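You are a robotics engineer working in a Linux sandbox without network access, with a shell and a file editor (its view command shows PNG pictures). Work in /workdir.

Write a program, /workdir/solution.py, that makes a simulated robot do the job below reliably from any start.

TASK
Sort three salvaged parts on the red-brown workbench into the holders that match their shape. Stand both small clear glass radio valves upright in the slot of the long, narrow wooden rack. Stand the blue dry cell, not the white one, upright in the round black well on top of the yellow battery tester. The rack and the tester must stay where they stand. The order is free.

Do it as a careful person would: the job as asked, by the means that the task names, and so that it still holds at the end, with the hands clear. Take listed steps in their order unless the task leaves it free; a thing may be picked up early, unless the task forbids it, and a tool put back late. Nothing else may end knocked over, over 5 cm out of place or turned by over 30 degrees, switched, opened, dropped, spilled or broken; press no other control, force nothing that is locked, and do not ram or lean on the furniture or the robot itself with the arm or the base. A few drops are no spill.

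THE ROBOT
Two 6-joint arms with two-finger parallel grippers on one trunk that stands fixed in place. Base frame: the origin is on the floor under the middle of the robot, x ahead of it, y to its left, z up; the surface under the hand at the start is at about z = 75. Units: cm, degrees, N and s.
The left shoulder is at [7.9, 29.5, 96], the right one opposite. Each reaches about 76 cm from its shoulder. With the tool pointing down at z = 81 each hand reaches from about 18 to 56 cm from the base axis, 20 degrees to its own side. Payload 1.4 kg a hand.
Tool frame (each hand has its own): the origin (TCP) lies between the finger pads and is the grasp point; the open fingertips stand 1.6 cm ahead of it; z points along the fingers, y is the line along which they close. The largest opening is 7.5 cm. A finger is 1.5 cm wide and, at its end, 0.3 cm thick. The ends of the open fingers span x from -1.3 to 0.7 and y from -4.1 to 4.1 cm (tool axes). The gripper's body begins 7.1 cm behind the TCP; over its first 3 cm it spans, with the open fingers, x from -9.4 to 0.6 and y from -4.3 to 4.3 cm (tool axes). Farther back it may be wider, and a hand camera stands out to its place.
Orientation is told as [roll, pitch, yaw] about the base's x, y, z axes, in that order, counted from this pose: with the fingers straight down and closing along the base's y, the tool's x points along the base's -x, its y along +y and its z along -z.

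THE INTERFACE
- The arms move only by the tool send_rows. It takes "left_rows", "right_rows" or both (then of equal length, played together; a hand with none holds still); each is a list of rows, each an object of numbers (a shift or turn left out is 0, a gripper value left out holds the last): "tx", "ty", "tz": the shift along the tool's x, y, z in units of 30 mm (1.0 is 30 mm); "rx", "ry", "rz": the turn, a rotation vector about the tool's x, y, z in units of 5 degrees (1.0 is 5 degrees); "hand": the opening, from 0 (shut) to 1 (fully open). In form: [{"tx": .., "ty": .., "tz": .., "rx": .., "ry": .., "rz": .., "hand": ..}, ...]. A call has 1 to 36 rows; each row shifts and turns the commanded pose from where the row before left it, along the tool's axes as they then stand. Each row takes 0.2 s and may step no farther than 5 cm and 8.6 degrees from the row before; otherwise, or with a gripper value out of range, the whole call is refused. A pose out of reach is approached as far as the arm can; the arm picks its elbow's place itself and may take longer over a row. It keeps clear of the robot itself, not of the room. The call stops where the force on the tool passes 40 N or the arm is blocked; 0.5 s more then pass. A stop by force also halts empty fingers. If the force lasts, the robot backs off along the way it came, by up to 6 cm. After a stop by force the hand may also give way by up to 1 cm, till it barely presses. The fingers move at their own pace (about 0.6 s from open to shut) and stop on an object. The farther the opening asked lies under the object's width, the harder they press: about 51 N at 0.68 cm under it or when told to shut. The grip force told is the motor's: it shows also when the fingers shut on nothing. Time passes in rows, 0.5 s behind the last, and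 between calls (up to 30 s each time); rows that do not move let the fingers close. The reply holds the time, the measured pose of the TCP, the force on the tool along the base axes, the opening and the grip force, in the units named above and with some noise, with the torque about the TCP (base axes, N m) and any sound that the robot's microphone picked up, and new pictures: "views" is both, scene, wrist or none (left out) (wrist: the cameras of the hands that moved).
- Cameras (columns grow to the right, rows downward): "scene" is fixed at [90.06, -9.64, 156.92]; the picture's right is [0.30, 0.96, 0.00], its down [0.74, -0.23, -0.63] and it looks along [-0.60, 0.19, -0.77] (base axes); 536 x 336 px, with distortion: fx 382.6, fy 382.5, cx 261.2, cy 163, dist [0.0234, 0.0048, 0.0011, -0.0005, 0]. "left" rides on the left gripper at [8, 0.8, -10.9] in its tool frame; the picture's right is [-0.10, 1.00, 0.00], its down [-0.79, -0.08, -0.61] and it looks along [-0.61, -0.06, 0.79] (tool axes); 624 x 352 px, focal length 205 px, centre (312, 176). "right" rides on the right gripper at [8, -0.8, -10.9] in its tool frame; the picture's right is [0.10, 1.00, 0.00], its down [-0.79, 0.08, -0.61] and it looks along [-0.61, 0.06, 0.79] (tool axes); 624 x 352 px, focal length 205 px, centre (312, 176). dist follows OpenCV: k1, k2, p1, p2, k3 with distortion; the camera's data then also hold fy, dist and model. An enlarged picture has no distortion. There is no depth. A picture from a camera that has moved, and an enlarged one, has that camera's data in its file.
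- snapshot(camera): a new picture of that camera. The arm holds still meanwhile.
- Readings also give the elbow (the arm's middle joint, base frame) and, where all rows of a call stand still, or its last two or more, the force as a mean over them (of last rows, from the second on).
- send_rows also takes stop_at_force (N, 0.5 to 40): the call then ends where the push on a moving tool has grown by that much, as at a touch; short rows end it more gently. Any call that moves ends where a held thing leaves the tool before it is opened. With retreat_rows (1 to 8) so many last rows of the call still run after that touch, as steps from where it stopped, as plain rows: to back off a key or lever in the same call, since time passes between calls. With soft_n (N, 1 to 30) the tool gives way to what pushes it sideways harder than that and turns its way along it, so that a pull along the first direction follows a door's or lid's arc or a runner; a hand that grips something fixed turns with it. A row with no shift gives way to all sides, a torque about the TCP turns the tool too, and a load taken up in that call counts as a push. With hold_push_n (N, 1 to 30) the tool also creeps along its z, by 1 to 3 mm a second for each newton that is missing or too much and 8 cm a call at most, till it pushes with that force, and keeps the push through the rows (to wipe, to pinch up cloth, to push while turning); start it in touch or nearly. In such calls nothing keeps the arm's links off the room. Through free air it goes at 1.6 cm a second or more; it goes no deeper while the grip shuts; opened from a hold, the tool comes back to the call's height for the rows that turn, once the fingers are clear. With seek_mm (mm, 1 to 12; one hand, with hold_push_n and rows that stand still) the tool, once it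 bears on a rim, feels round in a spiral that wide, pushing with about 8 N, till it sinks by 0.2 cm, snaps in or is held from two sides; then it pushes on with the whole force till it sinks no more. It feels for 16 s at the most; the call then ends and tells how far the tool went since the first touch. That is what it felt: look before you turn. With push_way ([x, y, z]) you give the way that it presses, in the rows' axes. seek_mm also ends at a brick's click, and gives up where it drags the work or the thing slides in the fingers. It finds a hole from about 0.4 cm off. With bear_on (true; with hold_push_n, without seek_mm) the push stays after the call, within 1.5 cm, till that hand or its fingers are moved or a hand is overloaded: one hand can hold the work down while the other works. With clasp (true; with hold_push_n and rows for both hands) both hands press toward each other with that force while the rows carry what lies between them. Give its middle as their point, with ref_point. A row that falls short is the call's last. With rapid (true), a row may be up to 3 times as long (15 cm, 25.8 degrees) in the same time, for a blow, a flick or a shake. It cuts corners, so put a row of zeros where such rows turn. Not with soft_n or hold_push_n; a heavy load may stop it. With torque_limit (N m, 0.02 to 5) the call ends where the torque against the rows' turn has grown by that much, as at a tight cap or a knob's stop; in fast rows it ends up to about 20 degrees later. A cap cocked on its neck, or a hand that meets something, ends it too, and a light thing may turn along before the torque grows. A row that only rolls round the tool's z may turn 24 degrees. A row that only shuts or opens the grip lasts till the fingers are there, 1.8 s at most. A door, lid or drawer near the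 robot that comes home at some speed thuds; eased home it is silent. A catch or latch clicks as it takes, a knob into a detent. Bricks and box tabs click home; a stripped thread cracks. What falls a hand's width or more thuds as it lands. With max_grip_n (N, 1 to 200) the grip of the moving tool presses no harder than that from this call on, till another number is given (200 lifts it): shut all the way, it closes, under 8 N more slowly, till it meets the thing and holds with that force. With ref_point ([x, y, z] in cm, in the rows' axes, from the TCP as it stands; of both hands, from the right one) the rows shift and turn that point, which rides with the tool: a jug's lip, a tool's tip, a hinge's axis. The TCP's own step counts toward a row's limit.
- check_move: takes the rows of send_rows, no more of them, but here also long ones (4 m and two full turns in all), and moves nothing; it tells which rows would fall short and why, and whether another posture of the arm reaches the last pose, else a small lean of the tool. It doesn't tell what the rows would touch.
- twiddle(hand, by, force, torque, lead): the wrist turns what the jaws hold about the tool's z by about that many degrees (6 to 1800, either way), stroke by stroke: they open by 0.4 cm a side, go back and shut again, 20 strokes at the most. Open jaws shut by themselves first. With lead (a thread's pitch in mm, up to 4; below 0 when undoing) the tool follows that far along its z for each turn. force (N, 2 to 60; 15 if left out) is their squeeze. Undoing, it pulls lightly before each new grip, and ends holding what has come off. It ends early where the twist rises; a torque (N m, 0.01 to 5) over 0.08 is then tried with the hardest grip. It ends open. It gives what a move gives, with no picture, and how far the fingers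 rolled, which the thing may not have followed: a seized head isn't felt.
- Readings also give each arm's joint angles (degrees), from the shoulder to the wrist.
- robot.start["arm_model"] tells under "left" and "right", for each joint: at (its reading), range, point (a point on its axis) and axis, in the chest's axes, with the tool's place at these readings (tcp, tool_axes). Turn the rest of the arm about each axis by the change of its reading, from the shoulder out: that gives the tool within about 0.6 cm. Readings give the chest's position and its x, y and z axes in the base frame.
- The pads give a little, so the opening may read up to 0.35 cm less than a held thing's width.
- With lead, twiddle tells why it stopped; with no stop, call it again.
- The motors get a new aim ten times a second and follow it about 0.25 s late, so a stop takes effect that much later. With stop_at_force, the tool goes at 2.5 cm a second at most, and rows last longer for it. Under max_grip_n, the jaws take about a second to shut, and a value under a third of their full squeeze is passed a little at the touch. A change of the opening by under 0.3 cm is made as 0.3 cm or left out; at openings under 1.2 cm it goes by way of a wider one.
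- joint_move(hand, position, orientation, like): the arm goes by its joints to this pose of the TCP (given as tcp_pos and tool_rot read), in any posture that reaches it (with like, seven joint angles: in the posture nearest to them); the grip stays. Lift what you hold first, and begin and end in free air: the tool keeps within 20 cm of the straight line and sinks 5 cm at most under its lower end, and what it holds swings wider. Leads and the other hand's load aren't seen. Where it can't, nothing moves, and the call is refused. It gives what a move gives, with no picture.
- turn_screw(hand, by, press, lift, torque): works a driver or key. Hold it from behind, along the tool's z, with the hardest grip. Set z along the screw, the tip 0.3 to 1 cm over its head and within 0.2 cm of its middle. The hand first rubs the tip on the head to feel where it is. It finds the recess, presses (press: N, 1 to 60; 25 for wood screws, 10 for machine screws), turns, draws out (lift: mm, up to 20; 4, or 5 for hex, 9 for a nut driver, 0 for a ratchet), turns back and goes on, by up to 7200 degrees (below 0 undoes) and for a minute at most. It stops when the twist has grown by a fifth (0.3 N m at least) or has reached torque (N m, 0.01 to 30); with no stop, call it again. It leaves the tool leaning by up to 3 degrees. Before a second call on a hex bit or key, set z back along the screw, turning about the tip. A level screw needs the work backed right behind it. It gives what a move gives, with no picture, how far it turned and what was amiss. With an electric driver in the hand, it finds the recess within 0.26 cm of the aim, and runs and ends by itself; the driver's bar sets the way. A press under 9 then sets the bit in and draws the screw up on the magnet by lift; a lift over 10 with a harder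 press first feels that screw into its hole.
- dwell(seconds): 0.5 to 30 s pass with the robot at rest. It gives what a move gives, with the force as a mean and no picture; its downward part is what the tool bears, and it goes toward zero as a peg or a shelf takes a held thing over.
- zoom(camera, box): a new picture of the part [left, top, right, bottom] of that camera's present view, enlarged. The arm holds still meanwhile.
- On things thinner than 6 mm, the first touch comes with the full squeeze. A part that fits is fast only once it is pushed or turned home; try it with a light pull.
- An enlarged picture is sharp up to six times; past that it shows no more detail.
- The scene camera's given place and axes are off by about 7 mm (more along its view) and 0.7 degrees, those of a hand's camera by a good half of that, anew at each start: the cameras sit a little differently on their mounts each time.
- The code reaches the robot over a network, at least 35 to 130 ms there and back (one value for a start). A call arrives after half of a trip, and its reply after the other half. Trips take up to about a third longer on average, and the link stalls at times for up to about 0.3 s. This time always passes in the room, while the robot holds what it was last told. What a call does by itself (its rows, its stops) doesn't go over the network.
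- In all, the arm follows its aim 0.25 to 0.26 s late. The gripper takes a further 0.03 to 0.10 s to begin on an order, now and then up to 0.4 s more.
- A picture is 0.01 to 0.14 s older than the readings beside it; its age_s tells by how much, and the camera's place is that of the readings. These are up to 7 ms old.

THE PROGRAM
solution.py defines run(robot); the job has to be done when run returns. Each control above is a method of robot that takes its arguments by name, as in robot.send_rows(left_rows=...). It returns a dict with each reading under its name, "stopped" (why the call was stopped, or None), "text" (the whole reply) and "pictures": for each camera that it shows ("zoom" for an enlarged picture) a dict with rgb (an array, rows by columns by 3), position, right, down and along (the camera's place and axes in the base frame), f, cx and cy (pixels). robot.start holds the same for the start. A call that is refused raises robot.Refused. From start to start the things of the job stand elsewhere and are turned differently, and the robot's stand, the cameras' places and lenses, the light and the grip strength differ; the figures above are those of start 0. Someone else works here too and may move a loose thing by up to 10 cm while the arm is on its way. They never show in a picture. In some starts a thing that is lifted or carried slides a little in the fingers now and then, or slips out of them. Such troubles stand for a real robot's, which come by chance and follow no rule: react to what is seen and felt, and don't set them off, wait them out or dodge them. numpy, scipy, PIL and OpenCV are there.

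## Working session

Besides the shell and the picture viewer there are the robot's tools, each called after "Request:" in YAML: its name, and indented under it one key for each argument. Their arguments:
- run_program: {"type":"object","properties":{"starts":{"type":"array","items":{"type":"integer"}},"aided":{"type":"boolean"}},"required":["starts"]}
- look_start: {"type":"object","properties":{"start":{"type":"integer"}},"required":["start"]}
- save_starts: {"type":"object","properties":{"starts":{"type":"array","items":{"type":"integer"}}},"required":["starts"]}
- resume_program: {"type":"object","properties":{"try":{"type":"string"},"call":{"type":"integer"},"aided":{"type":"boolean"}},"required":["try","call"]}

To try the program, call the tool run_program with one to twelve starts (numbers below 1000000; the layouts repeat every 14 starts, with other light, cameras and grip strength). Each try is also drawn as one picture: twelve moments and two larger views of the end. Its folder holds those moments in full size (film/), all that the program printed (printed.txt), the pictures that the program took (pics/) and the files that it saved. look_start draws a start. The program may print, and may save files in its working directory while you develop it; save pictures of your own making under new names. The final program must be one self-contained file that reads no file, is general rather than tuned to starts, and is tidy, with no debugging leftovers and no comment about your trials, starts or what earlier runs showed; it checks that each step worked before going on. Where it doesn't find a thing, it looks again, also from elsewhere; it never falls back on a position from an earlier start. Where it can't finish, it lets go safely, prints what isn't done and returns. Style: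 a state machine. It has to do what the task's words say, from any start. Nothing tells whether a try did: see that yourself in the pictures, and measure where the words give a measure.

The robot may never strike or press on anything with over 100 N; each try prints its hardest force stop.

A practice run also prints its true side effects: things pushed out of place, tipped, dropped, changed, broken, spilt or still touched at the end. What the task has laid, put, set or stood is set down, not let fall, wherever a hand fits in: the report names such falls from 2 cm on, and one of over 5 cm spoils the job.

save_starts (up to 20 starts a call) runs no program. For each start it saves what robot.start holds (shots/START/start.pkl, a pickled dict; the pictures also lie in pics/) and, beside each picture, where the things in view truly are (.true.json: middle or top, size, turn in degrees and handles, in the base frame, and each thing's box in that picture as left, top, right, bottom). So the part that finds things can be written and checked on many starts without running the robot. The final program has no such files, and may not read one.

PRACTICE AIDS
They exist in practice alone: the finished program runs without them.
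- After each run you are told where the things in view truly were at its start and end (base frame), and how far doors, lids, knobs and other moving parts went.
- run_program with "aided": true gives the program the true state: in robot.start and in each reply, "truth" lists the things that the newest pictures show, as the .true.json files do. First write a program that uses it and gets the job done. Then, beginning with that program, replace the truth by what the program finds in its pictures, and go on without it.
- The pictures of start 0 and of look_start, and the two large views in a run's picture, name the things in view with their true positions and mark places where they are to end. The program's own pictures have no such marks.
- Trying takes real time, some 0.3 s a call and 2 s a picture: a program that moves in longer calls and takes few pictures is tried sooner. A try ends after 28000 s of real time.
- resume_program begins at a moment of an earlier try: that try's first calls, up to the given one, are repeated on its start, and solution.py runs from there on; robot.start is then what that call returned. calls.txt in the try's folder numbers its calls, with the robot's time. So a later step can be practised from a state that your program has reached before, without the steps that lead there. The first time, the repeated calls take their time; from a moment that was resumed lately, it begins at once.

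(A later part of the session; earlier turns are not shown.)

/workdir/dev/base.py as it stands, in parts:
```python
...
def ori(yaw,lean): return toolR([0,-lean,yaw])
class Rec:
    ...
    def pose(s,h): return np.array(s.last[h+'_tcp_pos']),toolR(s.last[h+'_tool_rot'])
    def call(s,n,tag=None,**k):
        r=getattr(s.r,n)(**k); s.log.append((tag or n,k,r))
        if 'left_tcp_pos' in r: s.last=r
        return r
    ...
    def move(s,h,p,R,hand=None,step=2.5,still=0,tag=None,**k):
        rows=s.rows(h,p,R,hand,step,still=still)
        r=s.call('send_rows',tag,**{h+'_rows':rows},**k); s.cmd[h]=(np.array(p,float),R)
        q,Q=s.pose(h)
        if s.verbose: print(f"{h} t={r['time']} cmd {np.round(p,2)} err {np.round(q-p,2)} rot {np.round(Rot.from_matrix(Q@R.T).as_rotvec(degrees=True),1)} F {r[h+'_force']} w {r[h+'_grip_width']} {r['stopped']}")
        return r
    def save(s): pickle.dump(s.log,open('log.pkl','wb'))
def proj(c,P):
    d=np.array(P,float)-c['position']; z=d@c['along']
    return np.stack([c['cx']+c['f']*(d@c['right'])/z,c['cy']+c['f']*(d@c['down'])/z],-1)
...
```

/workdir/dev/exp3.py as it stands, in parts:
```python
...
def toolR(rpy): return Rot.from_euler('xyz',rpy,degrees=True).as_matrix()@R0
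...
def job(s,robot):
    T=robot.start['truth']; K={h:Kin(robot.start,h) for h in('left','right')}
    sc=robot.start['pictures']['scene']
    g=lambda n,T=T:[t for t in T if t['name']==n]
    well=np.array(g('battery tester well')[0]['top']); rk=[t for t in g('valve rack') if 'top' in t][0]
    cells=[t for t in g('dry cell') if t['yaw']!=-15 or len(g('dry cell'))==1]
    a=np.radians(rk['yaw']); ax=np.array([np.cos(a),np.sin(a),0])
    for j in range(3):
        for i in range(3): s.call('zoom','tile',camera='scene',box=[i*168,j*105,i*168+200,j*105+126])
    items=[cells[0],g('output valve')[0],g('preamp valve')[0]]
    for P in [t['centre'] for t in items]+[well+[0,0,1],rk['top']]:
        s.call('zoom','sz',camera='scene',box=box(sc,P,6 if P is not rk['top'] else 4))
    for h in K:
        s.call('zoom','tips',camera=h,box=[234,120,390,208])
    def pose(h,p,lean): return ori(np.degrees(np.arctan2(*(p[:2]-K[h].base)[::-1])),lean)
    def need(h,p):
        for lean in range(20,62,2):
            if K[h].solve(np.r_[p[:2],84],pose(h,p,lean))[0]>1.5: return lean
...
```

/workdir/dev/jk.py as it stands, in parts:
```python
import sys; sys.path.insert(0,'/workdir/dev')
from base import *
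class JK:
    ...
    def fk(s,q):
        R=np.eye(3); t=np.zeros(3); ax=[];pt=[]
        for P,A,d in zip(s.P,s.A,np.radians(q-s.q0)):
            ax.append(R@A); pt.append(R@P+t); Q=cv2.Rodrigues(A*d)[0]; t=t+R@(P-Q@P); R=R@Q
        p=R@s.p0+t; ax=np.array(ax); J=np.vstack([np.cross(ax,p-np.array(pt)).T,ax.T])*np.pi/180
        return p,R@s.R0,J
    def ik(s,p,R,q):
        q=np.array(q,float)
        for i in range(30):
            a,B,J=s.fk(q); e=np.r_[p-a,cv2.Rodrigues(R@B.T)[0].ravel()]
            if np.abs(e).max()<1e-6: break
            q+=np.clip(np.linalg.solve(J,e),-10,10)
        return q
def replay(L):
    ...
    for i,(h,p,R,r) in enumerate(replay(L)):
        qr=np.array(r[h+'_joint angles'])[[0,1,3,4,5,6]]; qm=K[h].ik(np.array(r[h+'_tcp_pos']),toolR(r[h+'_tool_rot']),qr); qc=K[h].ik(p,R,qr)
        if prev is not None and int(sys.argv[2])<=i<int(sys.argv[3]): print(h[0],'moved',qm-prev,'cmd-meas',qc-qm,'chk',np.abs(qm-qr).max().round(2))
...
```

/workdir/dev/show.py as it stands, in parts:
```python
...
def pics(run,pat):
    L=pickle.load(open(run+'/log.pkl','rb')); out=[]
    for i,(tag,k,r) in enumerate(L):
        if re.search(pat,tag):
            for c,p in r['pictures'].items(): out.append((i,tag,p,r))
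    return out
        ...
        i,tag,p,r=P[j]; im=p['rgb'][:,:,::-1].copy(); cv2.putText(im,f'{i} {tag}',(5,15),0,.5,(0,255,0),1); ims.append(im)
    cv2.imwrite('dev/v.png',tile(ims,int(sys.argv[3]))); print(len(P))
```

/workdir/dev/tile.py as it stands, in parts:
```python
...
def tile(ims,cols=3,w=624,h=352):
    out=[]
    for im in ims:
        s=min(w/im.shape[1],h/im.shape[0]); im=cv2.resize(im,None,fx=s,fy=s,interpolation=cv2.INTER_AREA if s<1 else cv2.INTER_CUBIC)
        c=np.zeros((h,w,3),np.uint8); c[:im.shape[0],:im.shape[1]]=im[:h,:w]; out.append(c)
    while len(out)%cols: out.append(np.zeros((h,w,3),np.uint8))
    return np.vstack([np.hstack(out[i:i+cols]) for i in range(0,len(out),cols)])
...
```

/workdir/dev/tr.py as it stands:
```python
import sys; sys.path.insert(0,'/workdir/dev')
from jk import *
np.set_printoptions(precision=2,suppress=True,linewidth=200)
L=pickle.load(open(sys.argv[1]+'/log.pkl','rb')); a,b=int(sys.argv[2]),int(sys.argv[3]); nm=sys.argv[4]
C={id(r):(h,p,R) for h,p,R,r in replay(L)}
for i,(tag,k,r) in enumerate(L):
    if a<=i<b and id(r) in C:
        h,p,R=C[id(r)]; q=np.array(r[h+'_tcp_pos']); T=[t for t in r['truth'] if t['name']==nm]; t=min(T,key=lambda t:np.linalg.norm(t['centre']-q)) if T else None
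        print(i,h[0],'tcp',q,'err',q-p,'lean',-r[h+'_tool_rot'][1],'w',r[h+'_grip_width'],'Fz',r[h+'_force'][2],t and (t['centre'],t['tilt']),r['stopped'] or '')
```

```bash
cd /workdir; cat > dev/ch.py <<'E'
import sys,pickle,glob,numpy as np
for d in sys.argv[1:]:
    L=pickle.load(open(d+'/log.pkl','rb')); prev={}
    for i,(tag,k,r) in enumerate(L):
        hs=[h for h in('left','right') if h+'_rows' in k]
        for t in r.get('truth',[]):
            if 'centre' not in t or 'valve' in t['name'] and 'rack' not in t['name'] or t['name']=='dry cell': continue
            c=np.array(t['centre']); P=prev.setdefault(t['name'],[])
            if P and min(np.linalg.norm(c-p) for p in P)>.25 and (t['name'] not in('watch head','watch bracelet') or min(np.linalg.norm(c-p) for p in P)<4):
                print(d[-7:],i,tag,t['name'],P[-1],'->',c,t.get('yaw'),[(r[h+'_tcp_pos'],r[h+'_tool_rot'][1],r[h+'_grip_width']) for h in hs])
            P.append(c)
E
python3 dev/ch.py runs/006_start*; python3 dev/tr.py runs/006_start15 104 126 'preamp valve'
```

```text
start15 84 send_rows valve rack [60.8  5.7 75.9] -> [62.   5.6 75.9] 56.0 [([63.6, 6.84, 79.12], -37.8, 4.12)]
start20 86 send_rows valve rack [57.3 -4.9 75.9] -> [57.1 -4.7 75.9] 46.0 [([60.03, -1.46, 79.26], -36.9, 4.11)]
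start22 126 send_rows valve rack [60.7 -1.2 75.9] -> [61.3 -1.1 76. ] 41.0 [([57.04, -3.61, 78.64], -32.3, 2.21)]
start22 127 send_rows valve rack [61.3 -1.1 76. ] -> [59.4 -0.8 75.9] 36.0 [([55.59, -3.95, 79.85], -27.7, 4.12)]
start25 129 send_rows valve rack [60.8  5.7 75.9] -> [60.7  5.3 75.9] 46.0 [([58.26, 2.38, 78.9], -44.4, 4.12)]
start26 47 seek battery tester test button [ 54.6 -19.2  78.3] -> [ 54.3 -19.3  78.3] None [([55.62, -16.27, 81.95], -26.1, 1.35)]
start27 49 seek battery tester test button [ 47.5 -26.3  78.3] -> [ 48.6 -25.2  79.8] None [([51.04, -22.67, 83.07], -23.1, 1.3)]
start27 49 seek battery tester [ 50.9 -26.9  77.3] -> [ 51.6 -26.1  78.2] -135.0 [([51.04, -22.67, 83.07], -23.1, 1.3)]
start27 92 send_rows valve rack [57.3 -4.9 75.9] -> [57.7 -4.1 75.9] 48.0 [([60.52, -1.43, 78.03], -34.6, 4.12)]
104 l tcp [57.84  3.29 86.63] err [0.07 0.21 0.19] lean 30.5 w 2.01 Fz -1.7 ([56.9, 5.4, 84.0], 3) 
105 l tcp [57.74  3.26 83.22] err [-0.03  0.18  0.18] lean 30.0 w 2.01 Fz 0.8 ([57.8, 4.9, 82.0], 1) 
108 l tcp [57.82  1.54 82.16] err [0.11 0.1  0.45] lean 30.6 w 2.01 Fz -0.3 ([57.9, 3.3, 80.8], 0) 
109 l tcp [57.91  1.21 82.27] err [0.11 0.05 0.46] lean 30.7 w 2.01 Fz -0.2 ([57.9, 3.0, 81.0], 0) 
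112 l tcp [57.9   1.13 81.24] err [0.03 0.12 0.28] lean 30.2 w 2.01 Fz 0.1 ([57.9, 3.0, 79.9], 1) 
113 l tcp [57.91  1.01 81.33] err [-0.03  0.04  0.21] lean 30.3 w 2.01 Fz -0.6 ([57.9, 2.9, 80.0], 1) 
114 l tcp [58.06  1.02 81.58] err [ 0.06 -0.01  0.38] lean 30.6 w 2.01 Fz 0.5 ([58.0, 2.8, 80.2], 1) 
115 l tcp [58.07  1.03 81.57] err [ 0.14 -0.06  0.51] lean 30.5 w 2.01 Fz 1.0 ([58.0, 2.8, 80.2], 1) 
116 l tcp [58.11  0.98 80.88] err [ 0.18 -0.11  0.82] lean 30.7 w 2.01 Fz 1.4 ([58.0, 2.8, 79.6], 0) 
117 l tcp [58.16  0.93 80.77] err [ 0.23 -0.16  1.71] lean 30.8 w 2.01 Fz 5.8 ([58.1, 2.8, 79.5], 0) 
118 l tcp [58.14  0.91 80.74] err [ 0.21 -0.18  2.18] lean 31.0 w 2.01 Fz 7.5 ([58.1, 2.8, 79.5], 0) 
121 l tcp [57.62  1.47 80.75] err [-0.31  0.38  2.19] lean 40.2 w 2.01 Fz 7.7 ([58.1, 2.8, 79.6], 4) 
124 l tcp [56.47  2.58 79.43] err [-1.46  1.49  0.87] lean 36.5 w 4.11 Fz 7.1 ([62.6, 1.6, 77.4], 123) 
125 l tcp [55.72  3.39 82.12] err [-3.12  2.87 -2.34] lean 21.1 w 4.11 Fz -0.6 ([62.7, 1.6, 77.4], 123) 
```

```bash
cd /workdir; cat > dev/rel.py <<'E'
import sys; sys.path.insert(0,'/workdir/dev')
from jk import *
np.set_printoptions(precision=2,suppress=True,linewidth=200)
for d in sys.argv[1:]:
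    L=pickle.load(open(d+'/log.pkl','rb')); prev=None; out=[]
    for i,(h,p,R,r) in enumerate(replay(L)):
        if r[h+'_grip_width']>2.5 or r[h+'_grip_width']<1: prev=None; continue
        q=np.array(r[h+'_tcp_pos']); T=[t for t in r['truth'] if t['name'] in('dry cell','output valve','preamp valve')]
        if not T: continue
        t=min(T,key=lambda t:np.linalg.norm(t['centre']-q)); e=t['centre']-q
        if np.linalg.norm(e)>5: continue
        if prev is None: out.append(f"\n   {h[0]} {t['name'][:3]} {e} t{t['tilt']}")
        elif np.linalg.norm(e-prev)>.35: out.append(f"-> z{q[2]:.0f} {e} t{t['tilt']}")
        prev=e
    print(d[-7:],' '.join(out))
E
python3 dev/rel.py runs/006_start*
```

```text
start15 
   r dry [ 0.04  0.29 -1.42] t0 
   l out [ 1.13  1.35 -0.72] t1 -> z87 [-0.92  1.26 -3.1 ] t2 -> z83 [ 0.32  0.86 -0.77] t0 
   l pre [ 0.15  0.61 -0.8 ] t0 -> z87 [-0.94  2.11 -2.63] t3 -> z83 [ 0.06  1.64 -1.22] t1 -> z81 [ 0.48  1.33 -1.15] t4
start16 
   r dry [-0.05  0.17 -1.41] t3 
   l out [-0.71 -0.29 -1.05] t2 -> z87 [-0.51 -0.71 -0.46] t2 -> z85 [-0.91 -0.37 -1.07] t2 
   r pre [ 0.08  0.12 -0.68] t1
start17 
   r dry [ 0.09  0.07 -1.35] t0 -> z83 [ 0.25 -0.25 -0.97] t2 
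   l out [ 0.6   0.51 -0.58] t1 -> z87 [-0.04  0.38 -1.44] t1 -> z84 [ 0.43  0.25 -0.63] t1 
   l pre [ 0.4   0.32 -0.78] t1 -> z87 [ 0.26  0.66 -1.2 ] t1
start19 
   r dry [ 0.5  -0.33 -1.32] t0 
   l out [ 0.21  0.53 -0.86] t1 -> z87 [-0.28  0.94 -1.72] t2 -> z84 [ 0.15  0.81 -1.03] t1 
   l pre [-0.27  0.32 -1.11] t1 -> z87 [-0.17  1.   -1.43] t1
start20 
   r dry [ 0.31 -0.37 -1.27] t4 
   r out [ 0.78 -0.66 -0.75] t4 -> z87 [ 0.37 -0.23 -0.66] t4 
   r pre [ 0.66 -0.82 -1.4 ] t4 -> z87 [ 0.22 -0.4  -1.21] t4 -> z80 [ 0.23 -0.33 -0.85] t5
start21 
   r dry [ 0.38 -0.3  -1.25] t1 -> z87 [ 0.29  0.04 -1.22] t1 
   l out [ 0.44  0.79 -0.8 ] t1 -> z87 [-0.35  1.71 -2.72] t2 -> z83 [ 0.54  1.26 -1.1 ] t1 
   l pre [ 0.25  0.62 -0.81] t1 -> z86 [ 0.36  1.55 -1.66] t2 -> z83 [ 0.64  1.51 -1.23] t2
start22 
   r dry [ 0.38 -0.71 -1.19] t2 -> z85 [ 0.4  -0.66 -2.44] t4 -> z85 [ 0.22 -0.15 -2.17] t3 
   l out [-0.12 -0.06 -0.78] t0 
   r pre [ 1.15 -0.16  0.22] t1 -> z79 [ 1.36 -0.39 -0.24] t1
start23 
   r dry [ 0.16  0.23 -1.38] t0
start24 
   r dry [ 0.43 -0.36 -1.37] t2 
   l out [ 0.11  0.18 -0.87] t0 -> z85 [ 0.02  0.27 -1.45] t3 
   l pre [ 0.02  0.04 -0.96] t1 -> z87 [ 0.14  0.28 -1.25] t1
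start25 
   r dry [ 0.04 -0.41 -1.64] t3 
   l out [ 0.16  0.37 -0.91] t0 -> z84 [ 0.02  0.34 -0.93] t1 
   l pre [-0.09 -0.19 -0.52] t0 -> z85 [-0.02  0.47 -0.78] t2
start26 
   r dry [ 0.91 -0.82 -1.39] t3 -> z87 [ 0.47 -0.17 -1.36] t2 -> z82 [ 0.68 -0.53 -1.15] t9 
   l out [ 0.    0.01 -0.98] t0 -> z87 [-0.16 -0.33 -1.14] t1 
   l pre [-0.17 -0.24 -1.27] t2
start27 
   r dry [ 0.22 -0.4  -1.31] t2 -> z86 [ 0.2  -0.07 -1.33] t3 
   r out [ 0.3  -0.6  -0.26] t2 -> z86 [-1.   -1.23 -2.64] t3 -> z80 [ 0.25 -0.75 -0.52] t3 
   l pre [-0.15 -0.12 -1.07] t0 -> z85 [-0.34  0.14 -1.43] t3
```

```bash
cd /workdir; cat > dev/tr.py <<'E'
import sys; sys.path.insert(0,'/workdir/dev')
from jk import *
np.set_printoptions(precision=2,suppress=True,linewidth=200)
L=pickle.load(open(sys.argv[1]+'/log.pkl','rb')); a,b=int(sys.argv[2]),int(sys.argv[3]); nm=sys.argv[4]
C={id(r):(h,p,R) for h,p,R,r in replay(L)}
for i,(tag,k,r) in enumerate(L):
    if not a<=i<b: continue
    if id(r) in C: h,p,R=C[id(r)]; q=np.array(r[h+'_tcp_pos'])
    elif 'q' not in dir(): continue
    T=[t for t in r['truth'] if t['name']==nm]; t=min(T,key=lambda t:np.linalg.norm(t['centre']-q)) if T else None
    if id(r) in C: print(i,r['time'],h[0],'tcp',q,'err',q-p,np.array(r[h+'_joint angles'])[[0,1,3,4]],'w',r[h+'_grip_width'],t and (t['centre']-q,t['tilt']),r['stopped'] or '')
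    else: print(i,tag,t and t['centre']-q)
E
python3 dev/tr.py runs/006_start15 62 80 'output valve';python3 dev/tr.py runs/006_start27 66 78 'output valve'
```

```text
62 42.4 l tcp [44.37  1.44 85.49] err [-0.2   0.17 -0.87] [ 36.6  29.8 100.4  14.9] w 2.02 (array([ 1.13,  1.36, -0.89]), 1) 
63 held_valve_w [ 1.13  1.36 -0.89]
64 held_valve_z [ 1.13  1.36 -0.89]
65 44.9 l tcp [63.42  8.64 87.2 ] err [ 0.03 -0.06  0.84] [20.3 60.8 42.7 39.4] w 2.02 (array([-0.92,  1.26, -3.1 ]), 2) 
66 45.8 l tcp [63.18  8.64 83.17] err [-0.21 -0.06  0.21] [20.4 62.8 47.4 33.9] w 2.02 (array([ 0.32,  0.86, -0.77]), 0) 
67 over_valve_w [ 0.32  0.86 -0.77]
68 over_valve_z [ 0.32  0.86 -0.77]
69 47.1 l tcp [63.25  7.87 82.19] err [0.18 0.03 1.01] [21.1 63.6 48.5 31.4] w 2.02 (array([ 0.45,  1.13, -0.69]), 1) 
70 47.9 l tcp [63.01  7.84 81.11] err [-0.12  0.18  0.26] [21.2 64.6 48.6 31.1] w 2.02 (array([ 0.49,  1.16, -0.71]), 0) 
71 48.7 l tcp [63.64  7.62 82.09] err [0.24 0.12 0.6 ] [21.2 65.1 45.7 32.5] w 2.02 (array([ 0.36,  1.18, -0.69]), 1) 
72 49.4 l tcp [63.01  7.75 80.7 ] err [-0.09  0.2  -0.54] [21.3 65.6 47.4 31.9] w 2.02 (array([ 0.39,  1.15, -0.8 ]), 1) 
73 over_valve_w [ 0.39  1.15 -0.8 ]
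74 over_valve_z [ 0.39  1.15 -0.8 ]
75 50.3 l tcp [63.12  7.41 80.54] err [0.09 0.15 0.17] [21.6 65.7 47.7 30.8] w 2.02 (array([ 0.38,  1.19, -0.74]), 0) 
76 51.1 l tcp [63.03  7.44 80.53] err [-0.1   0.21 -0.21] [21.6 65.6 47.9 30.8] w 2.02 (array([ 0.47,  1.16, -0.83]), 1) 
77 51.9 l tcp [63.49  7.26 81.69] err [0.17 0.09 0.57] [21.6 65.5 45.8 32. ] w 2.02 (array([ 0.41,  1.14, -0.79]), 1) 
78 52.6 l tcp [63.01  7.38 80.11] err [-0.08  0.1  -0.34] [21.7 66.1 47.8 30.6] w 2.02 (array([ 0.39,  1.22, -0.81]), 1) 
79 53.6 l tcp [63.26  7.25 79.56] err [ 0.17 -0.03  0.11] [21.7 66.4 48.9 28.3] w 2.02 (array([ 0.44,  1.15, -0.86]), 0) 
66 52.6 r tcp [ 43.17 -11.03  78.04] err [ 0.11 -0.33 -0.42] [ 27.3  29.7 120.6  -3.1] w 5.61 (array([ 0.03,  0.03, -0.34]), 0) 
67 at_valve_w [ 0.03  0.03 -0.34]
68 at_valve_z [ 0.03  0.03 -0.34]
69 56.5 r tcp [ 43.2  -11.    78.06] err [ 0.14 -0.3  -0.4 ] [ 27.3  29.7 120.6  -3.1] w 2.02 (array([ 0.3 , -0.6 , -0.26]), 2) 
70 58.3 r tcp [ 43.38 -10.73  85.37] err [-0.1  -0.27 -1.28] [ 27.5  20.6 113.3  14.3] w 2.02 (array([ 0.22, -0.57, -0.37]), 2) 
71 held_valve_w [ 0.22 -0.57 -0.37]
72 held_valve_z [ 0.22 -0.57 -0.37]
73 60.8 r tcp [61.   -1.87 85.74] err [ 0.52 -0.12  0.21] [27.2 72.  22.6 51.4] w 2.02 (array([-1.  , -1.23, -2.64]), 3) 
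74 61.9 r tcp [60.15 -2.15 80.42] err [-0.16 -0.3  -1.71] [27.3 71.4 35.  42.4] w 2.02 (array([ 0.25, -0.75, -0.52]), 3) 
75 over_valve_w [ 0.35 -0.75 -0.42]
76 over_valve_z [ 0.35 -0.75 -0.42]
77 63.2 r tcp [60.43 -1.7  80.04] err [ 0.57 -0.54  0.04] [27.8 70.2 38.9 37.9] w 2.02 (array([ 0.27, -0.8 , -0.44]), 1) 
```

```bash
cd /workdir; cat > dev/t.py <<'E'
import sys,glob; sys.path.insert(0,'/workdir/dev')
from jk import *
np.set_printoptions(precision=2,suppress=True,linewidth=200)
for d in sorted(glob.glob('runs/006*')):
    if '23' in d[-2:]: continue
    L=pickle.load(open(d+'/log.pkl','rb')); K={h:JK(L[0][2],h) for h in('left','right')}; prev={}; E={h:[] for h in K}; seek=min([r['time'] for t,k,r in L if t=='seek']+[1e9])
    for h,p,R,r in replay(L):
        if r['time']>=seek: break
        qr=np.array(r[h+'_joint angles'])[[0,1,3,4,5,6]]; qm=K[h].ik(np.array(r[h+'_tcp_pos']),toolR(r[h+'_tool_rot']),qr); qc=K[h].ik(p,R,qr)
        if h in prev and qr[2]>58: E[h].append((qm-prev[h],qc-qm))
        prev[h]=qm
    for h in K:
        if len(E[h])<12: continue
        A=np.array(E[h]); up=[np.median(A[A[:,0,j]>.2,1,j]) if (A[:,0,j]>.2).any() else np.nan for j in range(6)]; dn=[np.median(A[A[:,0,j]<-.2,1,j]) if (A[:,0,j]<-.2).any() else np.nan for j in range(6)]
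        print(d[-2:],h[0],'b',(np.array(up)-dn)/2,'c',(np.array(up)+dn)/2)
E
python3 dev/t.py
```

```text
15 l b [0.08 0.63 0.31 0.16  nan 0.31] c [ 0.11 -0.01 -0.09 -0.11   nan  0.31]
15 r b [0.34 0.67 0.58 0.51  nan 0.14] c [ 0.09 -0.15  0.21 -0.39   nan  0.29]
16 r b [0.02 0.39 0.74 0.54  nan 0.01] c [ 0.03  0.23 -0.57  0.16   nan  0.04]
17 r b [0.23 0.68 0.52 0.4   nan  nan] c [-0.02 -0.04 -0.32  0.25   nan   nan]
19 l b [ 0.15  0.53  0.34  0.29 -0.09  0.2 ] c [-0.05 -0.03 -0.03 -0.21  0.24 -0.15]
20 r b [ 0.18  0.63  0.38  0.21 -0.09  0.32] c [ 0.07  0.04 -0.13 -0.06 -0.13  0.04]
21 r b [ 0.01  0.69  0.37  0.39   nan -0.15] c [ 0.27  0.05 -0.28  0.11   nan  0.43]
22 r b [  nan  0.72  0.52  0.43 -0.15   nan] c [  nan -0.01 -0.56  0.24 -0.17   nan]
24 l b [ 0.03  0.4   0.38  0.34   nan -0.01] c [-0.23  0.15  0.02 -0.14   nan -0.11]
24 r b [ 0.07  0.58  0.76  0.48   nan -0.12] c [-0.15 -0.05 -0.   -0.41   nan  0.02]
25 l b [0.14 0.8  0.46 0.36 0.06  nan] c [-0.09 -0.02 -0.03 -0.22 -0.11   nan]
25 r b [0.23 0.71 0.38 0.51  nan 0.11] c [ 0.02  0.   -0.14 -0.09   nan  0.15]
27 r b [0.04 0.69 0.47 0.33  nan 0.11] c [-0.11  0.01 -0.13 -0.04   nan  0.18]
```

```bash
cd /workdir; (cat dev/base.py; sed -n '3,19p' dev/jk.py) > solution.py; cat >> solution.py <<'E'
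B=np.array([.13,.7,.38,.27,.15,.12])
def run(robot):
    s=Rec(robot); h='left'; K=JK(robot.start,h); rng=np.random.default_rng(0); out=[]
    def qm(): return K.ik(*s.pose(h),np.array(s.last[h+'_joint angles'])[[0,1,3,4,5,6]])
    st=np.zeros(6)
    def step(p,R,gain,still=0):
        nonlocal st
        q=qm(); d=K.ik(p,R,q)-q; qc=K.ik(*s.cmd[h],q)
        w=np.clip(np.abs(d)/np.array([.05,.15,.2,.25,.2,.3]),0,1)
        dc=d+gain*B*w*(np.sign(d)-st)
        a,Q,_=K.fk(qc+dc); s.move(h,a,Q,still=still); m=qm()-q
        st=np.clip(st+(dc-m)/B,-1,1); st=np.where(np.abs(m)>.3,np.sign(m),st)
        return s.pose(h)[0]-p
    for p,lean in (([50,12,87],22),([62,10,87],40),([71,14,87],55)):
        p=np.array(p,float); R=ori(np.degrees(np.arctan2(p[1]-30,p[0]-6)),lean); s.move(h,p,R,still=3)
        for gain in (0,1):
            E=[]
            for k in range(6):
                t=p+rng.normal(size=3)*.35; E.append([step(t,R,gain) for i in range(3)])
            E=np.array(E); print(lean,gain,'xy rms',np.sqrt((E[:,:,:2]**2).sum(2).mean(0)).round(2),'z',np.sqrt((E[:,:,2]**2).mean(0)).round(2))
            E=[]
            for k in range(3):
                t=p+np.r_[rng.normal(size=2)*.3,0]; step(t+[0,0,2],R,gain); E.append([step(t+[0,0,2-.4*i],R,gain) for i in range(1,8)])
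            E=np.array(E); print('  descent xy rms',np.sqrt((E[:,:,:2]**2).sum(2).mean(0)).round(2),'z',np.sqrt((E[:,:,2]**2).mean(0)).round(2))
    v=[t for t in robot.start['truth'] if t['name']=='output valve'][0]; p=np.array(v['centre']); R=ori(np.degrees(np.arctan2(p[1]-30,p[0]-6)),36)
    s.move(h,p+[0,0,9],R); s.move(h,p+[0,0,1.2],R); s.move(h,p+[0,0,1.2],R,hand=0,max_grip_n=15,views='wrist'); s.move(h,p+[0,0,9],R)
    for t in ([63.5,8.6,87],p+[0,0,9],[63.5,8.6,87]):
        r=s.move(h,t,ori(np.degrees(np.arctan2(t[1]-30,t[0]-6)),36))
        for i in range(3):
            u=[x for x in r['truth'] if x['name']=='output valve'][0]; print(r['time'],r[h+'_tcp_pos'],np.round(u['centre']-s.pose(h)[0],1),end=' | '); r=s.call('dwell',seconds=.5)
        print()
    s.save()
E
```

```text
(no output)
```

Request:
run_program:
  starts: [15]
  aided: true

```text
start 15: the program ran to its end; ended at 235 s after 271 calls; force stops 0; side effects: valve is still touched; picture: runs/007_start15/film.png
truly, at the start (base frame, cm): preamp valve middle [47.1, 19.5, 77.7], turned 53.0 degrees; valve rack top [60.8, 5.7, 75.5], turned 45.0 degrees; output valve middle [44.8, 1.1, 77.7], turned -174.0 degrees; dry cell middle [39.5, -9.6, 77.4], turned 6.0 degrees; battery tester well top [53.5, -13.2, 78.0], turned -135.0 degrees; watch head middle [36.8, -28.4, 75.9], turned -124.0 degrees; battery tester test button middle [51.1, -15.7, 78.3], slid to -0.0 (shut 0.0, open 0.2); dry cell middle [47.4, -26.2, 77.4], turned -15.0 degrees; watch head middle [31.1, -34.1, 75.9], turned -135.0 degrees; battery tester middle [54.4, -16.3, 77.3], turned -135.0 degrees; watch bracelet middle [39.5, -37.2, 75.8], turned -47.0 degrees; watch head middle [25.5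, -39.7, 75.9], turned -124.0 degrees; watch tray middle [30.8, -40.7, 75.6], turned -135.0 degrees; cherry bench middle drawer middle [43.6, -4.7, 64.2], slid to 0.0 (shut 0.0, open 32.0); valve rack middle [60.8, 5.7, 75.9], turned 45.0 degrees; watch bracelet middle [30.3, -46.4, 75.8], turned -47.0 degrees
truly, at the end (base frame, cm): preamp valve middle [47.1, 19.5, 77.7], turned 53.0 degrees; valve rack top [60.8, 5.7, 75.5], turned 45.0 degrees; output valve middle [63.1, 9.5, 85.6], turned -156.0 degrees; dry cell middle [39.5, -9.6, 77.4], turned 6.0 degrees; battery tester well top [53.5, -13.2, 78.0], turned -135.0 degrees; valve rack middle [60.8, 5.7, 75.9], turned 45.0 degrees; fuzz circuit board clamped in its holder middle [68.6, -2.1, 76.6], turned -135.0 degrees; single record middle [84.5, 13.1, 75.1], turned -45.0 degrees; watch head middle [36.8, -28.4, 75.9], turned -124.0 degrees; battery tester test button middle [51.1, -15.7, 78.3], slid to -0.0 (shut 0.0, open 0.2); battery tester middle [54.4, -16.3, 77.3], turned -135.0 degrees; dry cell middle [47.4, -26.2, 77.4], turned -15.0 degrees; watch head middle [31.1, -34.1, 75.9], turned -135.0 degrees; watch bracelet middle [39.5, -37.2, 75.8], turned -47.0 degrees; watch head middle [25.5, -39.7, 75.9], turned -124.0 degrees; soldering iron rest middle [72.8, -21.9, 77.6], turned -135.0 degrees
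truly, parts that move: battery tester test button slides from 0 (shut) to 2 (open) mm: -0 at the start, -0 to -0 on the way, -0 at the end; cherry bench middle drawer slides from 0 (shut) to 320 (open) mm: 0 at the start, 0 to 0 on the way, 0 at the end; cherry bench left drawer slides from 0 (shut) to 320 (open) mm: 0 at the start, 0 to 0 on the way, 0 at the end
22 0 xy rms [0.26 0.11 0.15] z [0.64 0.13 0.15]
  descent xy rms [0.08 0.24 0.14 0.16 0.07 0.27 0.06] z [0.26 0.44 0.39 0.47 0.46 0.25 0.13]
22 1 xy rms [0.14 0.1  0.12] z [0.24 0.16 0.08]
  descent xy rms [0.14 0.05 0.07 0.09 0.1  0.11 0.12] z [0.14 0.17 0.13 0.15 0.19 0.15 0.18]
40 0 xy rms [0.35 0.17 0.14] z [1.15 0.33 0.26]
  descent xy rms [0.17 0.18 0.13 0.06 0.23 0.16 0.15] z [0.37 0.34 0.32 0.19 0.65 0.45 0.28]
40 1 xy rms [0.22 0.15 0.16] z [0.38 0.25 0.24]
  descent xy rms [0.15 0.11 0.16 0.11 0.15 0.1  0.14] z [0.39 0.4  0.42 0.17 0.21 0.14 0.21]
55 0 xy rms [0.25 0.11 0.11] z [1.46 0.31 0.2 ]
  descent xy rms [0.17 0.2  0.18 0.09 0.1  0.16 0.11] z [0.7  0.47 0.55 0.34 0.16 0.26 0.43]
55 1 xy rms [0.29 0.22 0.21] z [0.7  0.66 0.39]
  descent xy rms [0.45 0.39 0.2  0.16 0.1  0.11 0.31] z [0.95 1.04 0.36 0.24 0.08 0.26 0.8 ]
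220.8 [63.65, 8.27, 87.77] [-1.5  1.5 -4.4] | 221.9 [63.43, 8.46, 87.48] [-1.1  1.2 -3.5] | 222.9 [63.57, 8.39, 87.5] [-0.4  1.  -1.9] | 
226.3 [44.89, 1.02, 86.21] [2.9 0.1 0.8] | 227.4 [44.81, 1.07, 86.07] [ 0.9  1.5 -1.8] | 228.5 [44.8, 1.08, 86.07] [ 0.9  1.5 -1.8] | 
231.9 [63.58, 8.38, 87.82] [-1.5  1.4 -4.2] | 233.0 [63.38, 8.54, 87.64] [-0.6  1.1 -2.5] | 234.0 [63.39, 8.51, 87.43] [-0.3  1.  -1.8] |
```

```bash
cd /workdir; (cat dev/base.py; sed -n '3,19p' dev/jk.py) > solution.py; cat >> solution.py <<'E'
def run(robot):
    s=Rec(robot); h='left'
    v=[t for t in robot.start['truth'] if t['name']=='output valve'][0]; p=np.array(v['centre']); R=ori(np.degrees(np.arctan2(p[1]-30,p[0]-6)),36)
    s.move(h,p+[0,0,9],R,still=8); s.move(h,p+[0,0,1.5],R,step=1); s.move(h,p+[0,0,1.5],R,hand=0,max_grip_n=15,views='wrist'); s.move(h,p+[0,0,10],R)
    def series(name,r):
        out=[]
        for i in range(25):
            u=[x for x in r['truth'] if x['name']=='output valve'][0]; out.append(u['centre']); r=s.call('check_move',left_rows=[{'tx':0.}])
        t0=s.last['time']; z0=s.pose(h)[0]; r=s.call('dwell',seconds=3); u=[x for x in r['truth'] if x['name']=='output valve'][0]
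        print(name,'T',round(r['time']-t0-3.5,1),'read',np.round(z0-s.pose(h)[0],1),'z',' '.join(f'{a:.1f}' for a in (np.array(out)-u['centre'])[::2,2]),'final',np.round(u['centre']-s.pose(h)[0],1))
    far=np.array([63.5,8.6,88])
    for step in (2.5,1.2,.6):
        for t in (far,p+[0,0,10]):
            series(step,s.move(h,t,ori(np.degrees(np.arctan2(t[1]-30,t[0]-6)),36),step=step*1.0))
    R=ori(np.degrees(np.arctan2(far[1]-30,far[0]-6)),36); s.move(h,far,R,step=1,still=10)
    for d in ([0,0,-3],[0,0,0],[0,0,-1],[0,0,-2],[-1,.4,-2],[0,0,-2]):
        series(d,s.move(h,far+d,R,step=1))
    s.save()
E
```

```text
(no output)
```

Request:
run_program:
  starts: [15]
  aided: true

```text
start 15: the program ran to its end; ended at 113 s after 329 calls; force stops 0; side effects: valve is still touched; picture: runs/008_start15/film.png
truly, at the start (base frame, cm): preamp valve middle [47.1, 19.5, 77.7], turned 53.0 degrees; valve rack top [60.8, 5.7, 75.5], turned 45.0 degrees; output valve middle [44.8, 1.1, 77.7], turned -174.0 degrees; dry cell middle [39.5, -9.6, 77.4], turned 6.0 degrees; battery tester well top [53.5, -13.2, 78.0], turned -135.0 degrees; watch head middle [36.8, -28.4, 75.9], turned -124.0 degrees; battery tester test button middle [51.1, -15.7, 78.3], slid to -0.0 (shut 0.0, open 0.2); dry cell middle [47.4, -26.2, 77.4], turned -15.0 degrees; watch head middle [31.1, -34.1, 75.9], turned -135.0 degrees; battery tester middle [54.4, -16.3, 77.3], turned -135.0 degrees; watch bracelet middle [39.5, -37.2, 75.8], turned -47.0 degrees; watch head middle [25.5, -39.7, 75.9], turned -124.0 degrees; watch tray middle [30.8, -40.7, 75.6], turned -135.0 degrees; cherry bench middle drawer middle [43.6, -4.7, 64.2], slid to 0.0 (shut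 0.0, open 32.0); valve rack middle [60.8, 5.7, 75.9], turned 45.0 degrees; watch bracelet middle [30.3, -46.4, 75.8], turned -47.0 degrees
truly, at the end (base frame, cm): preamp valve middle [47.1, 19.5, 77.7], turned 53.0 degrees; valve rack top [60.8, 5.7, 75.5], turned 45.0 degrees; output valve middle [63.1, 9.6, 83.2], turned -155.0 degrees; dry cell middle [39.5, -9.6, 77.4], turned 6.0 degrees; battery tester well top [53.5, -13.2, 78.0], turned -135.0 degrees; valve rack middle [60.8, 5.7, 75.9], turned 45.0 degrees; fuzz circuit board clamped in its holder middle [68.6, -2.1, 76.6], turned -135.0 degrees; single record middle [84.5, 13.1, 75.1], turned -45.0 degrees; watch head middle [36.8, -28.4, 75.9], turned -124.0 degrees; battery tester test button middle [51.1, -15.7, 78.3], slid to -0.0 (shut 0.0, open 0.2); battery tester middle [54.4, -16.3, 77.3], turned -135.0 degrees; dry cell middle [47.4, -26.2, 77.4], turned -15.0 degrees; watch head middle [31.1, -34.1, 75.9], turned -135.0 degrees; watch bracelet middle [39.5, -37.2, 75.8], turned -47.0 degrees; watch head middle [25.5, -39.7, 75.9], turned -124.0 degrees; soldering iron rest middle [72.8, -21.9, 77.6], turned -135.0 degrees
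truly, parts that move: battery tester test button slides from 0 (shut) to 2 (open) mm: -0 at the start, -0 to -0 on the way, -0 at the end; cherry bench middle drawer slides from 0 (shut) to 320 (open) mm: 0 at the start, 0 to 0 on the way, 0 at the end
2.5 T 1.5 read [ 0.2 -0.1  0.3] z -2.2 -2.3 -2.4 -2.6 -3.1 -3.5 -3.4 -2.9 -2.5 -2.2 -2.0 -1.7 -1.3 final [-0.5  1.  -2.1]
2.5 T 1.6 read [ 0.2 -0.1  0.1] z 4.2 4.0 3.5 3.0 2.8 2.5 1.9 1.5 1.1 0.7 0.3 0.0 0.0 final [ 0.9  1.6 -2.1]
1.2 T 1.6 read [ 0.2 -0.1  0.6] z -2.9 -3.0 -3.4 -3.5 -3.1 -2.7 -2.3 -2.0 -1.6 -1.2 -0.8 -0.4 -0.1 final [-0.6  1.1 -2.4]
1.2 T 1.6 read [ 0.1 -0.1  0.1] z 0.0 0.0 0.0 0.0 0.0 0.0 0.0 0.0 0.0 0.0 0.0 0.0 0.0 final [ 0.8  1.5 -2.3]
0.6 T 1.6 read [ 0.1 -0.1  0.2] z -1.4 -1.5 -1.2 -0.8 -0.4 -0.1 0.0 0.0 0.0 0.0 0.0 0.0 0.0 final [-0.4  0.9 -2.7]
0.6 T 1.6 read [0. 0. 0.] z 0.0 0.0 0.0 0.0 0.0 0.0 0.0 0.0 0.0 0.0 0.0 0.0 0.0 final [ 0.9  1.5 -2.5]
[0, 0, -3] T 1.7 read [ 0.1 -0.1  0.2] z 0.6 0.2 0.0 0.0 0.0 0.0 0.0 0.0 0.0 0.0 0.0 0.0 0.0 final [-0.3  1.  -2.9]
[0, 0, 0] T 1.6 read [0. 0. 0.] z 0.0 0.0 0.0 0.0 0.0 0.0 0.0 0.0 0.0 0.0 0.0 0.0 0.0 final [-0.5  1.1 -2.8]
[0, 0, -1] T 1.5 read [0. 0. 0.] z 0.0 0.0 0.0 0.0 0.0 0.0 0.0 0.0 0.0 0.0 0.0 0.0 0.0 final [-0.4  1.1 -2.8]
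[0, 0, -2] T 1.5 read [ 0.1 -0.1  0.1] z 0.1 0.0 0.0 0.0 0.0 0.0 0.0 0.0 0.0 0.0 0.0 0.0 0.0 final [-0.3  1.  -2.9]
[-1, 0.4, -2] T 1.6 read [ 0.2 -0.1  0.4] z 0.7 0.4 0.0 0.0 0.0 0.0 0.0 0.0 0.0 0.0 0.0 0.0 0.0 final [ 0.1  0.9 -2.7]
[0, 0, -2] T 1.5 read [ 0.1 -0.1  0.1] z -0.4 -0.2 0.0 0.0 0.0 0.0 0.0 0.0 0.0 0.0 0.0 0.0 0.0 final [-0.1  0.9 -2.8]
```

```bash
cd /workdir; cat > dev/t.py <<'E'
import sys,glob; sys.path.insert(0,'/workdir/dev')
from base import *; from show import pics
cols=[]
for d in sorted(glob.glob('runs/003*')+glob.glob('runs/006*')):
    P=pics(d,'^sz$'); col=[]
    for j,n in enumerate(['dry cell','output valve','preamp valve','battery tester well']):
        i,tag,c,r=P[j]; T=[t for t in r['truth'] if t['name']==n]
        u=min((proj(c,t.get('centre',t.get('top'))) for t in T),key=lambda u:np.linalg.norm(u-[268,166]))
        col.append(cv2.getRectSubPix(np.ascontiguousarray(c['rgb'][:,:,::-1]),(136,200),tuple(map(float,u))))
    cv2.putText(col[0],d[-2:],(3,14),0,.5,(0,255,0)); cols.append(np.vstack(col))
cv2.imwrite('dev/v.png',np.hstack(cols))
E
python3 dev/t.py
```

```text
(no output)
```

View /workdir/dev/v.png

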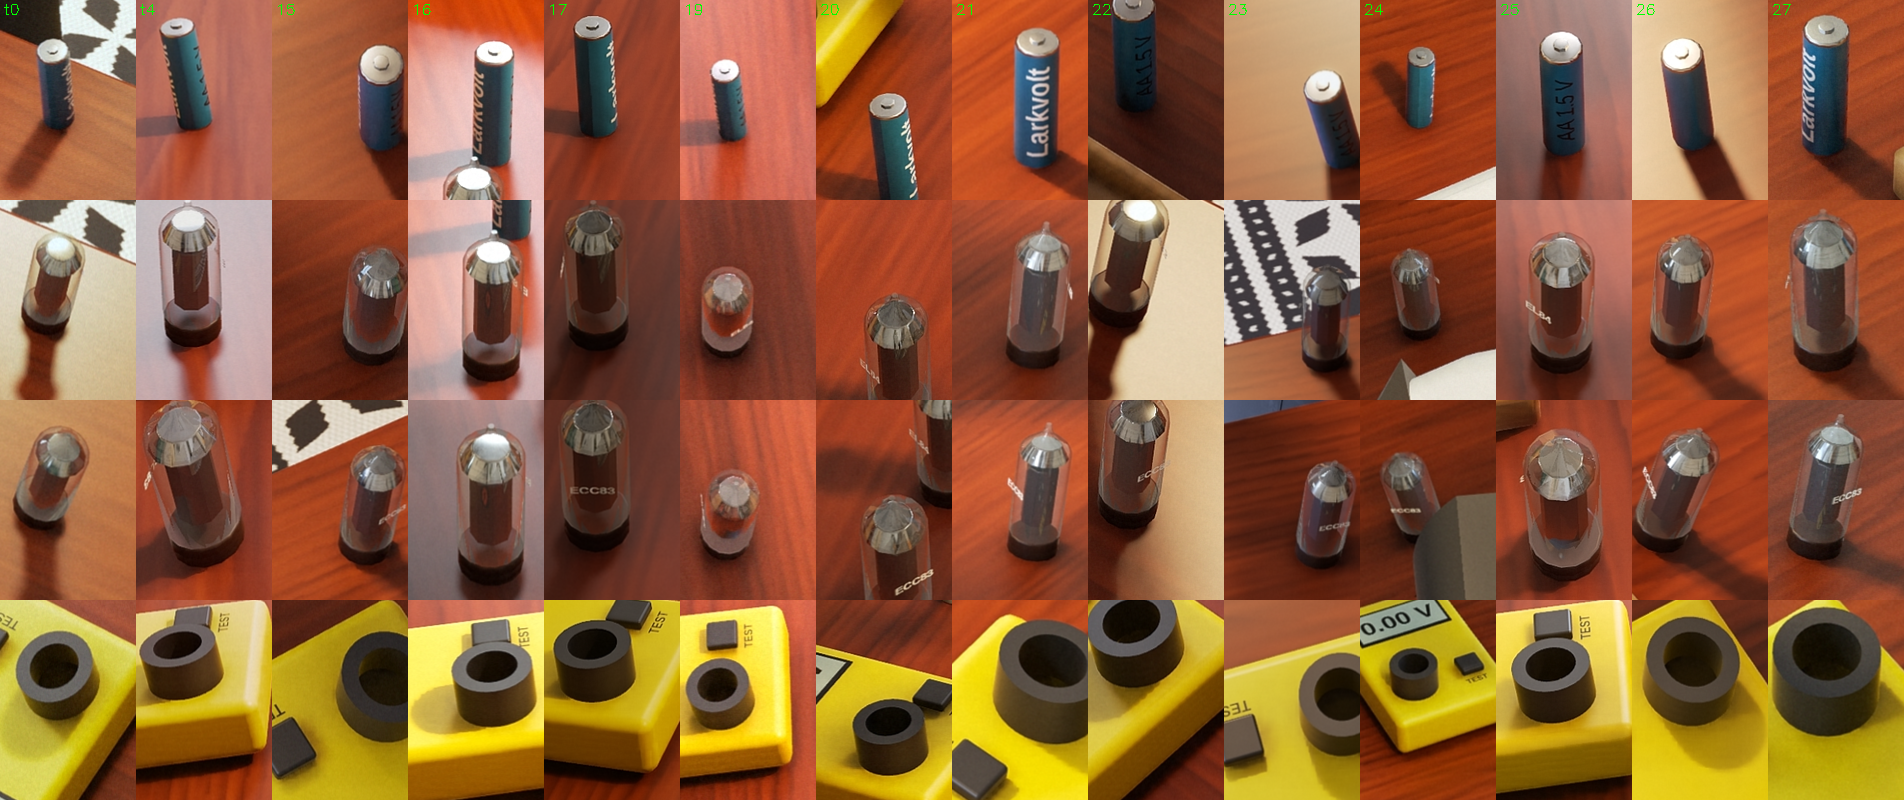

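```bash
cd /workdir; cat > dev/t.py <<'E'
import sys,glob; sys.path.insert(0,'/workdir/dev')
from base import *; from show import pics
def crop(d,pat,j,x0,y0,w,h,k):
    c=pics(d,pat)[j][2]; return cv2.resize(c['rgb'][y0:y0+h,x0:x0+w,::-1],None,fx=k,fy=k,interpolation=cv2.INTER_CUBIC)
d='runs/003_start4'
a=[crop(d,'hover_valve_z',1,240,30,130,320,3),crop(d,'at_valve_z',0,215,32,130,320,3),crop(d,'held_cell_z',0,255,32,130,320,3),crop(d,'held_valve_z',1,245,32,130,320,3)]
cv2.imwrite('dev/v.png',np.hstack(a))
E
python3 dev/t.py
```

```text
(no output)
```

View /workdir/dev/v.png

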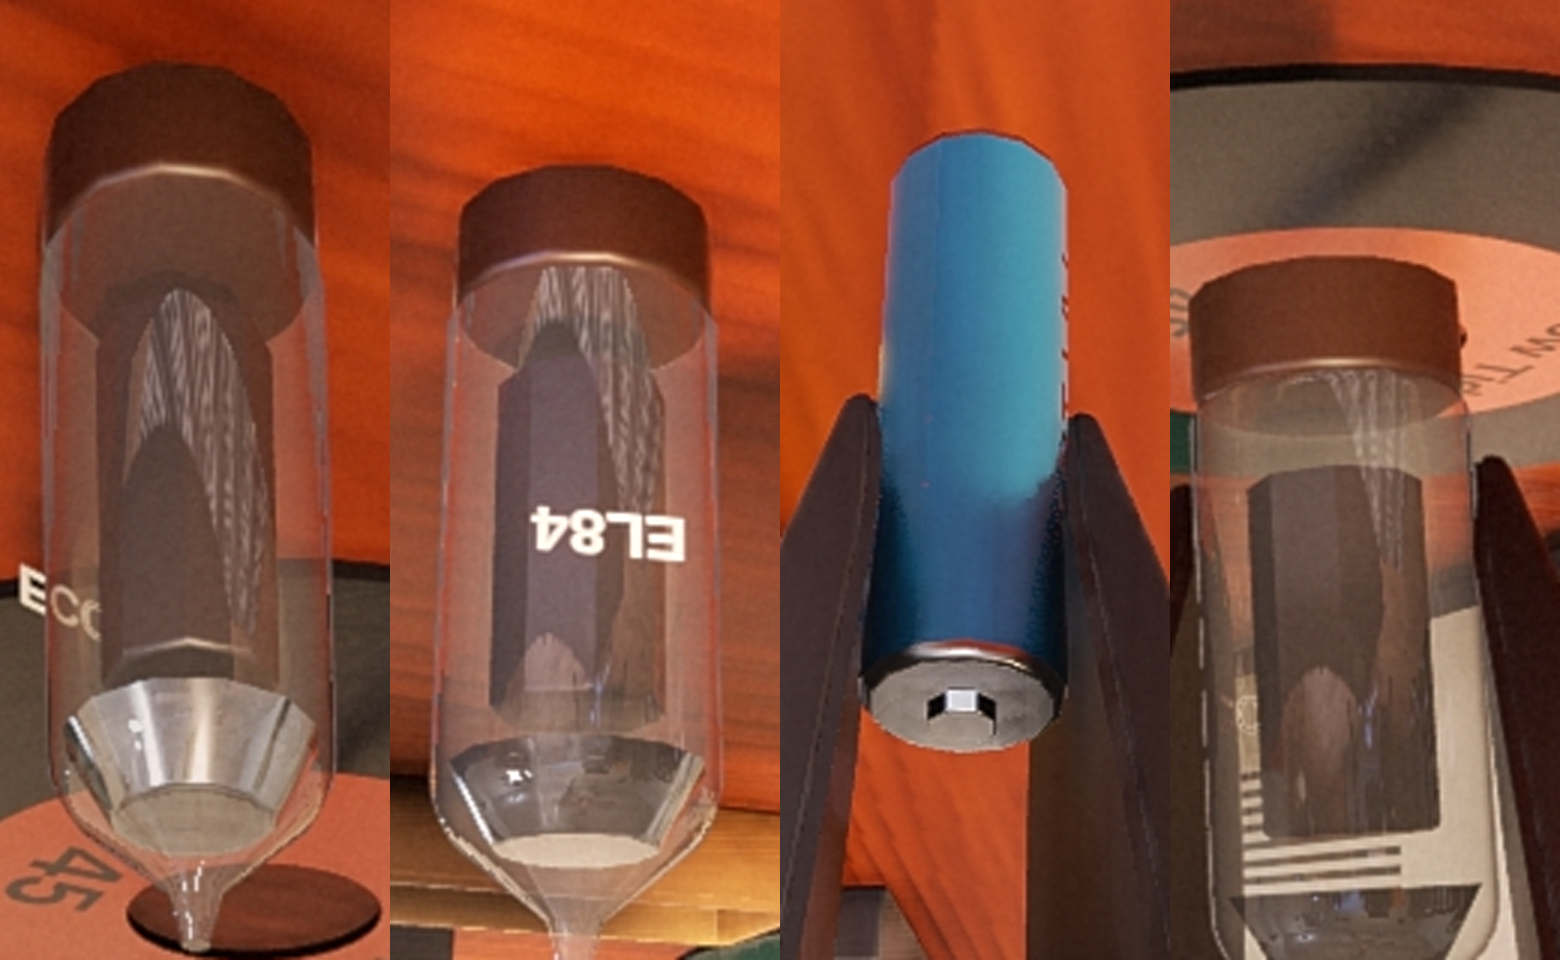

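```bash
cd /workdir; cat > dev/t.py <<'E'
import sys,glob; sys.path.insert(0,'/workdir/dev')
from base import *; from show import pics; from tile import tile
ims=[]
for d in sorted(glob.glob('runs/006*'))[:3]:
    for i,tag,c,r in pics(d,'^tips$'):
        h='left' if c['position'][1]>5 else 'right'
        L0=pickle.load(open(d+'/log.pkl','rb'))[0][2]; p=np.array(L0[h+'_tcp_pos']); R=toolR(L0[h+'_tool_rot'])
        im=cv2.resize(c['rgb'][:,:,::-1],None,fx=1.5,fy=1.5,interpolation=cv2.INTER_CUBIC)
        for y in(-3.745,3.745):
            for x,z in((.7,1.6),(-1.3,1.6),(0,0),(.7,0),(.7,-2)):
                u=proj(c,p+R@[x,y,z])*1.5; cv2.circle(im,(int(u[0]),int(u[1])),3,(0,255,0) if z==1.6 else (255,255,0),-1)
        ims.append(im)
cv2.imwrite('dev/v.png',tile(ims,2,936,400))
print(R.T@(c['position']-p),R.T@c['right'],R.T@c['down'],R.T@c['along'])
E
python3 dev/t.py
```

```text
[  8.06119667  -0.78579954 -10.91767958] [ 9.75528194e-02  9.95273620e-01 -4.11267764e-04] [-0.78692359  0.07682282 -0.61232921] [-0.60929422  0.05996517  0.79061588]
```

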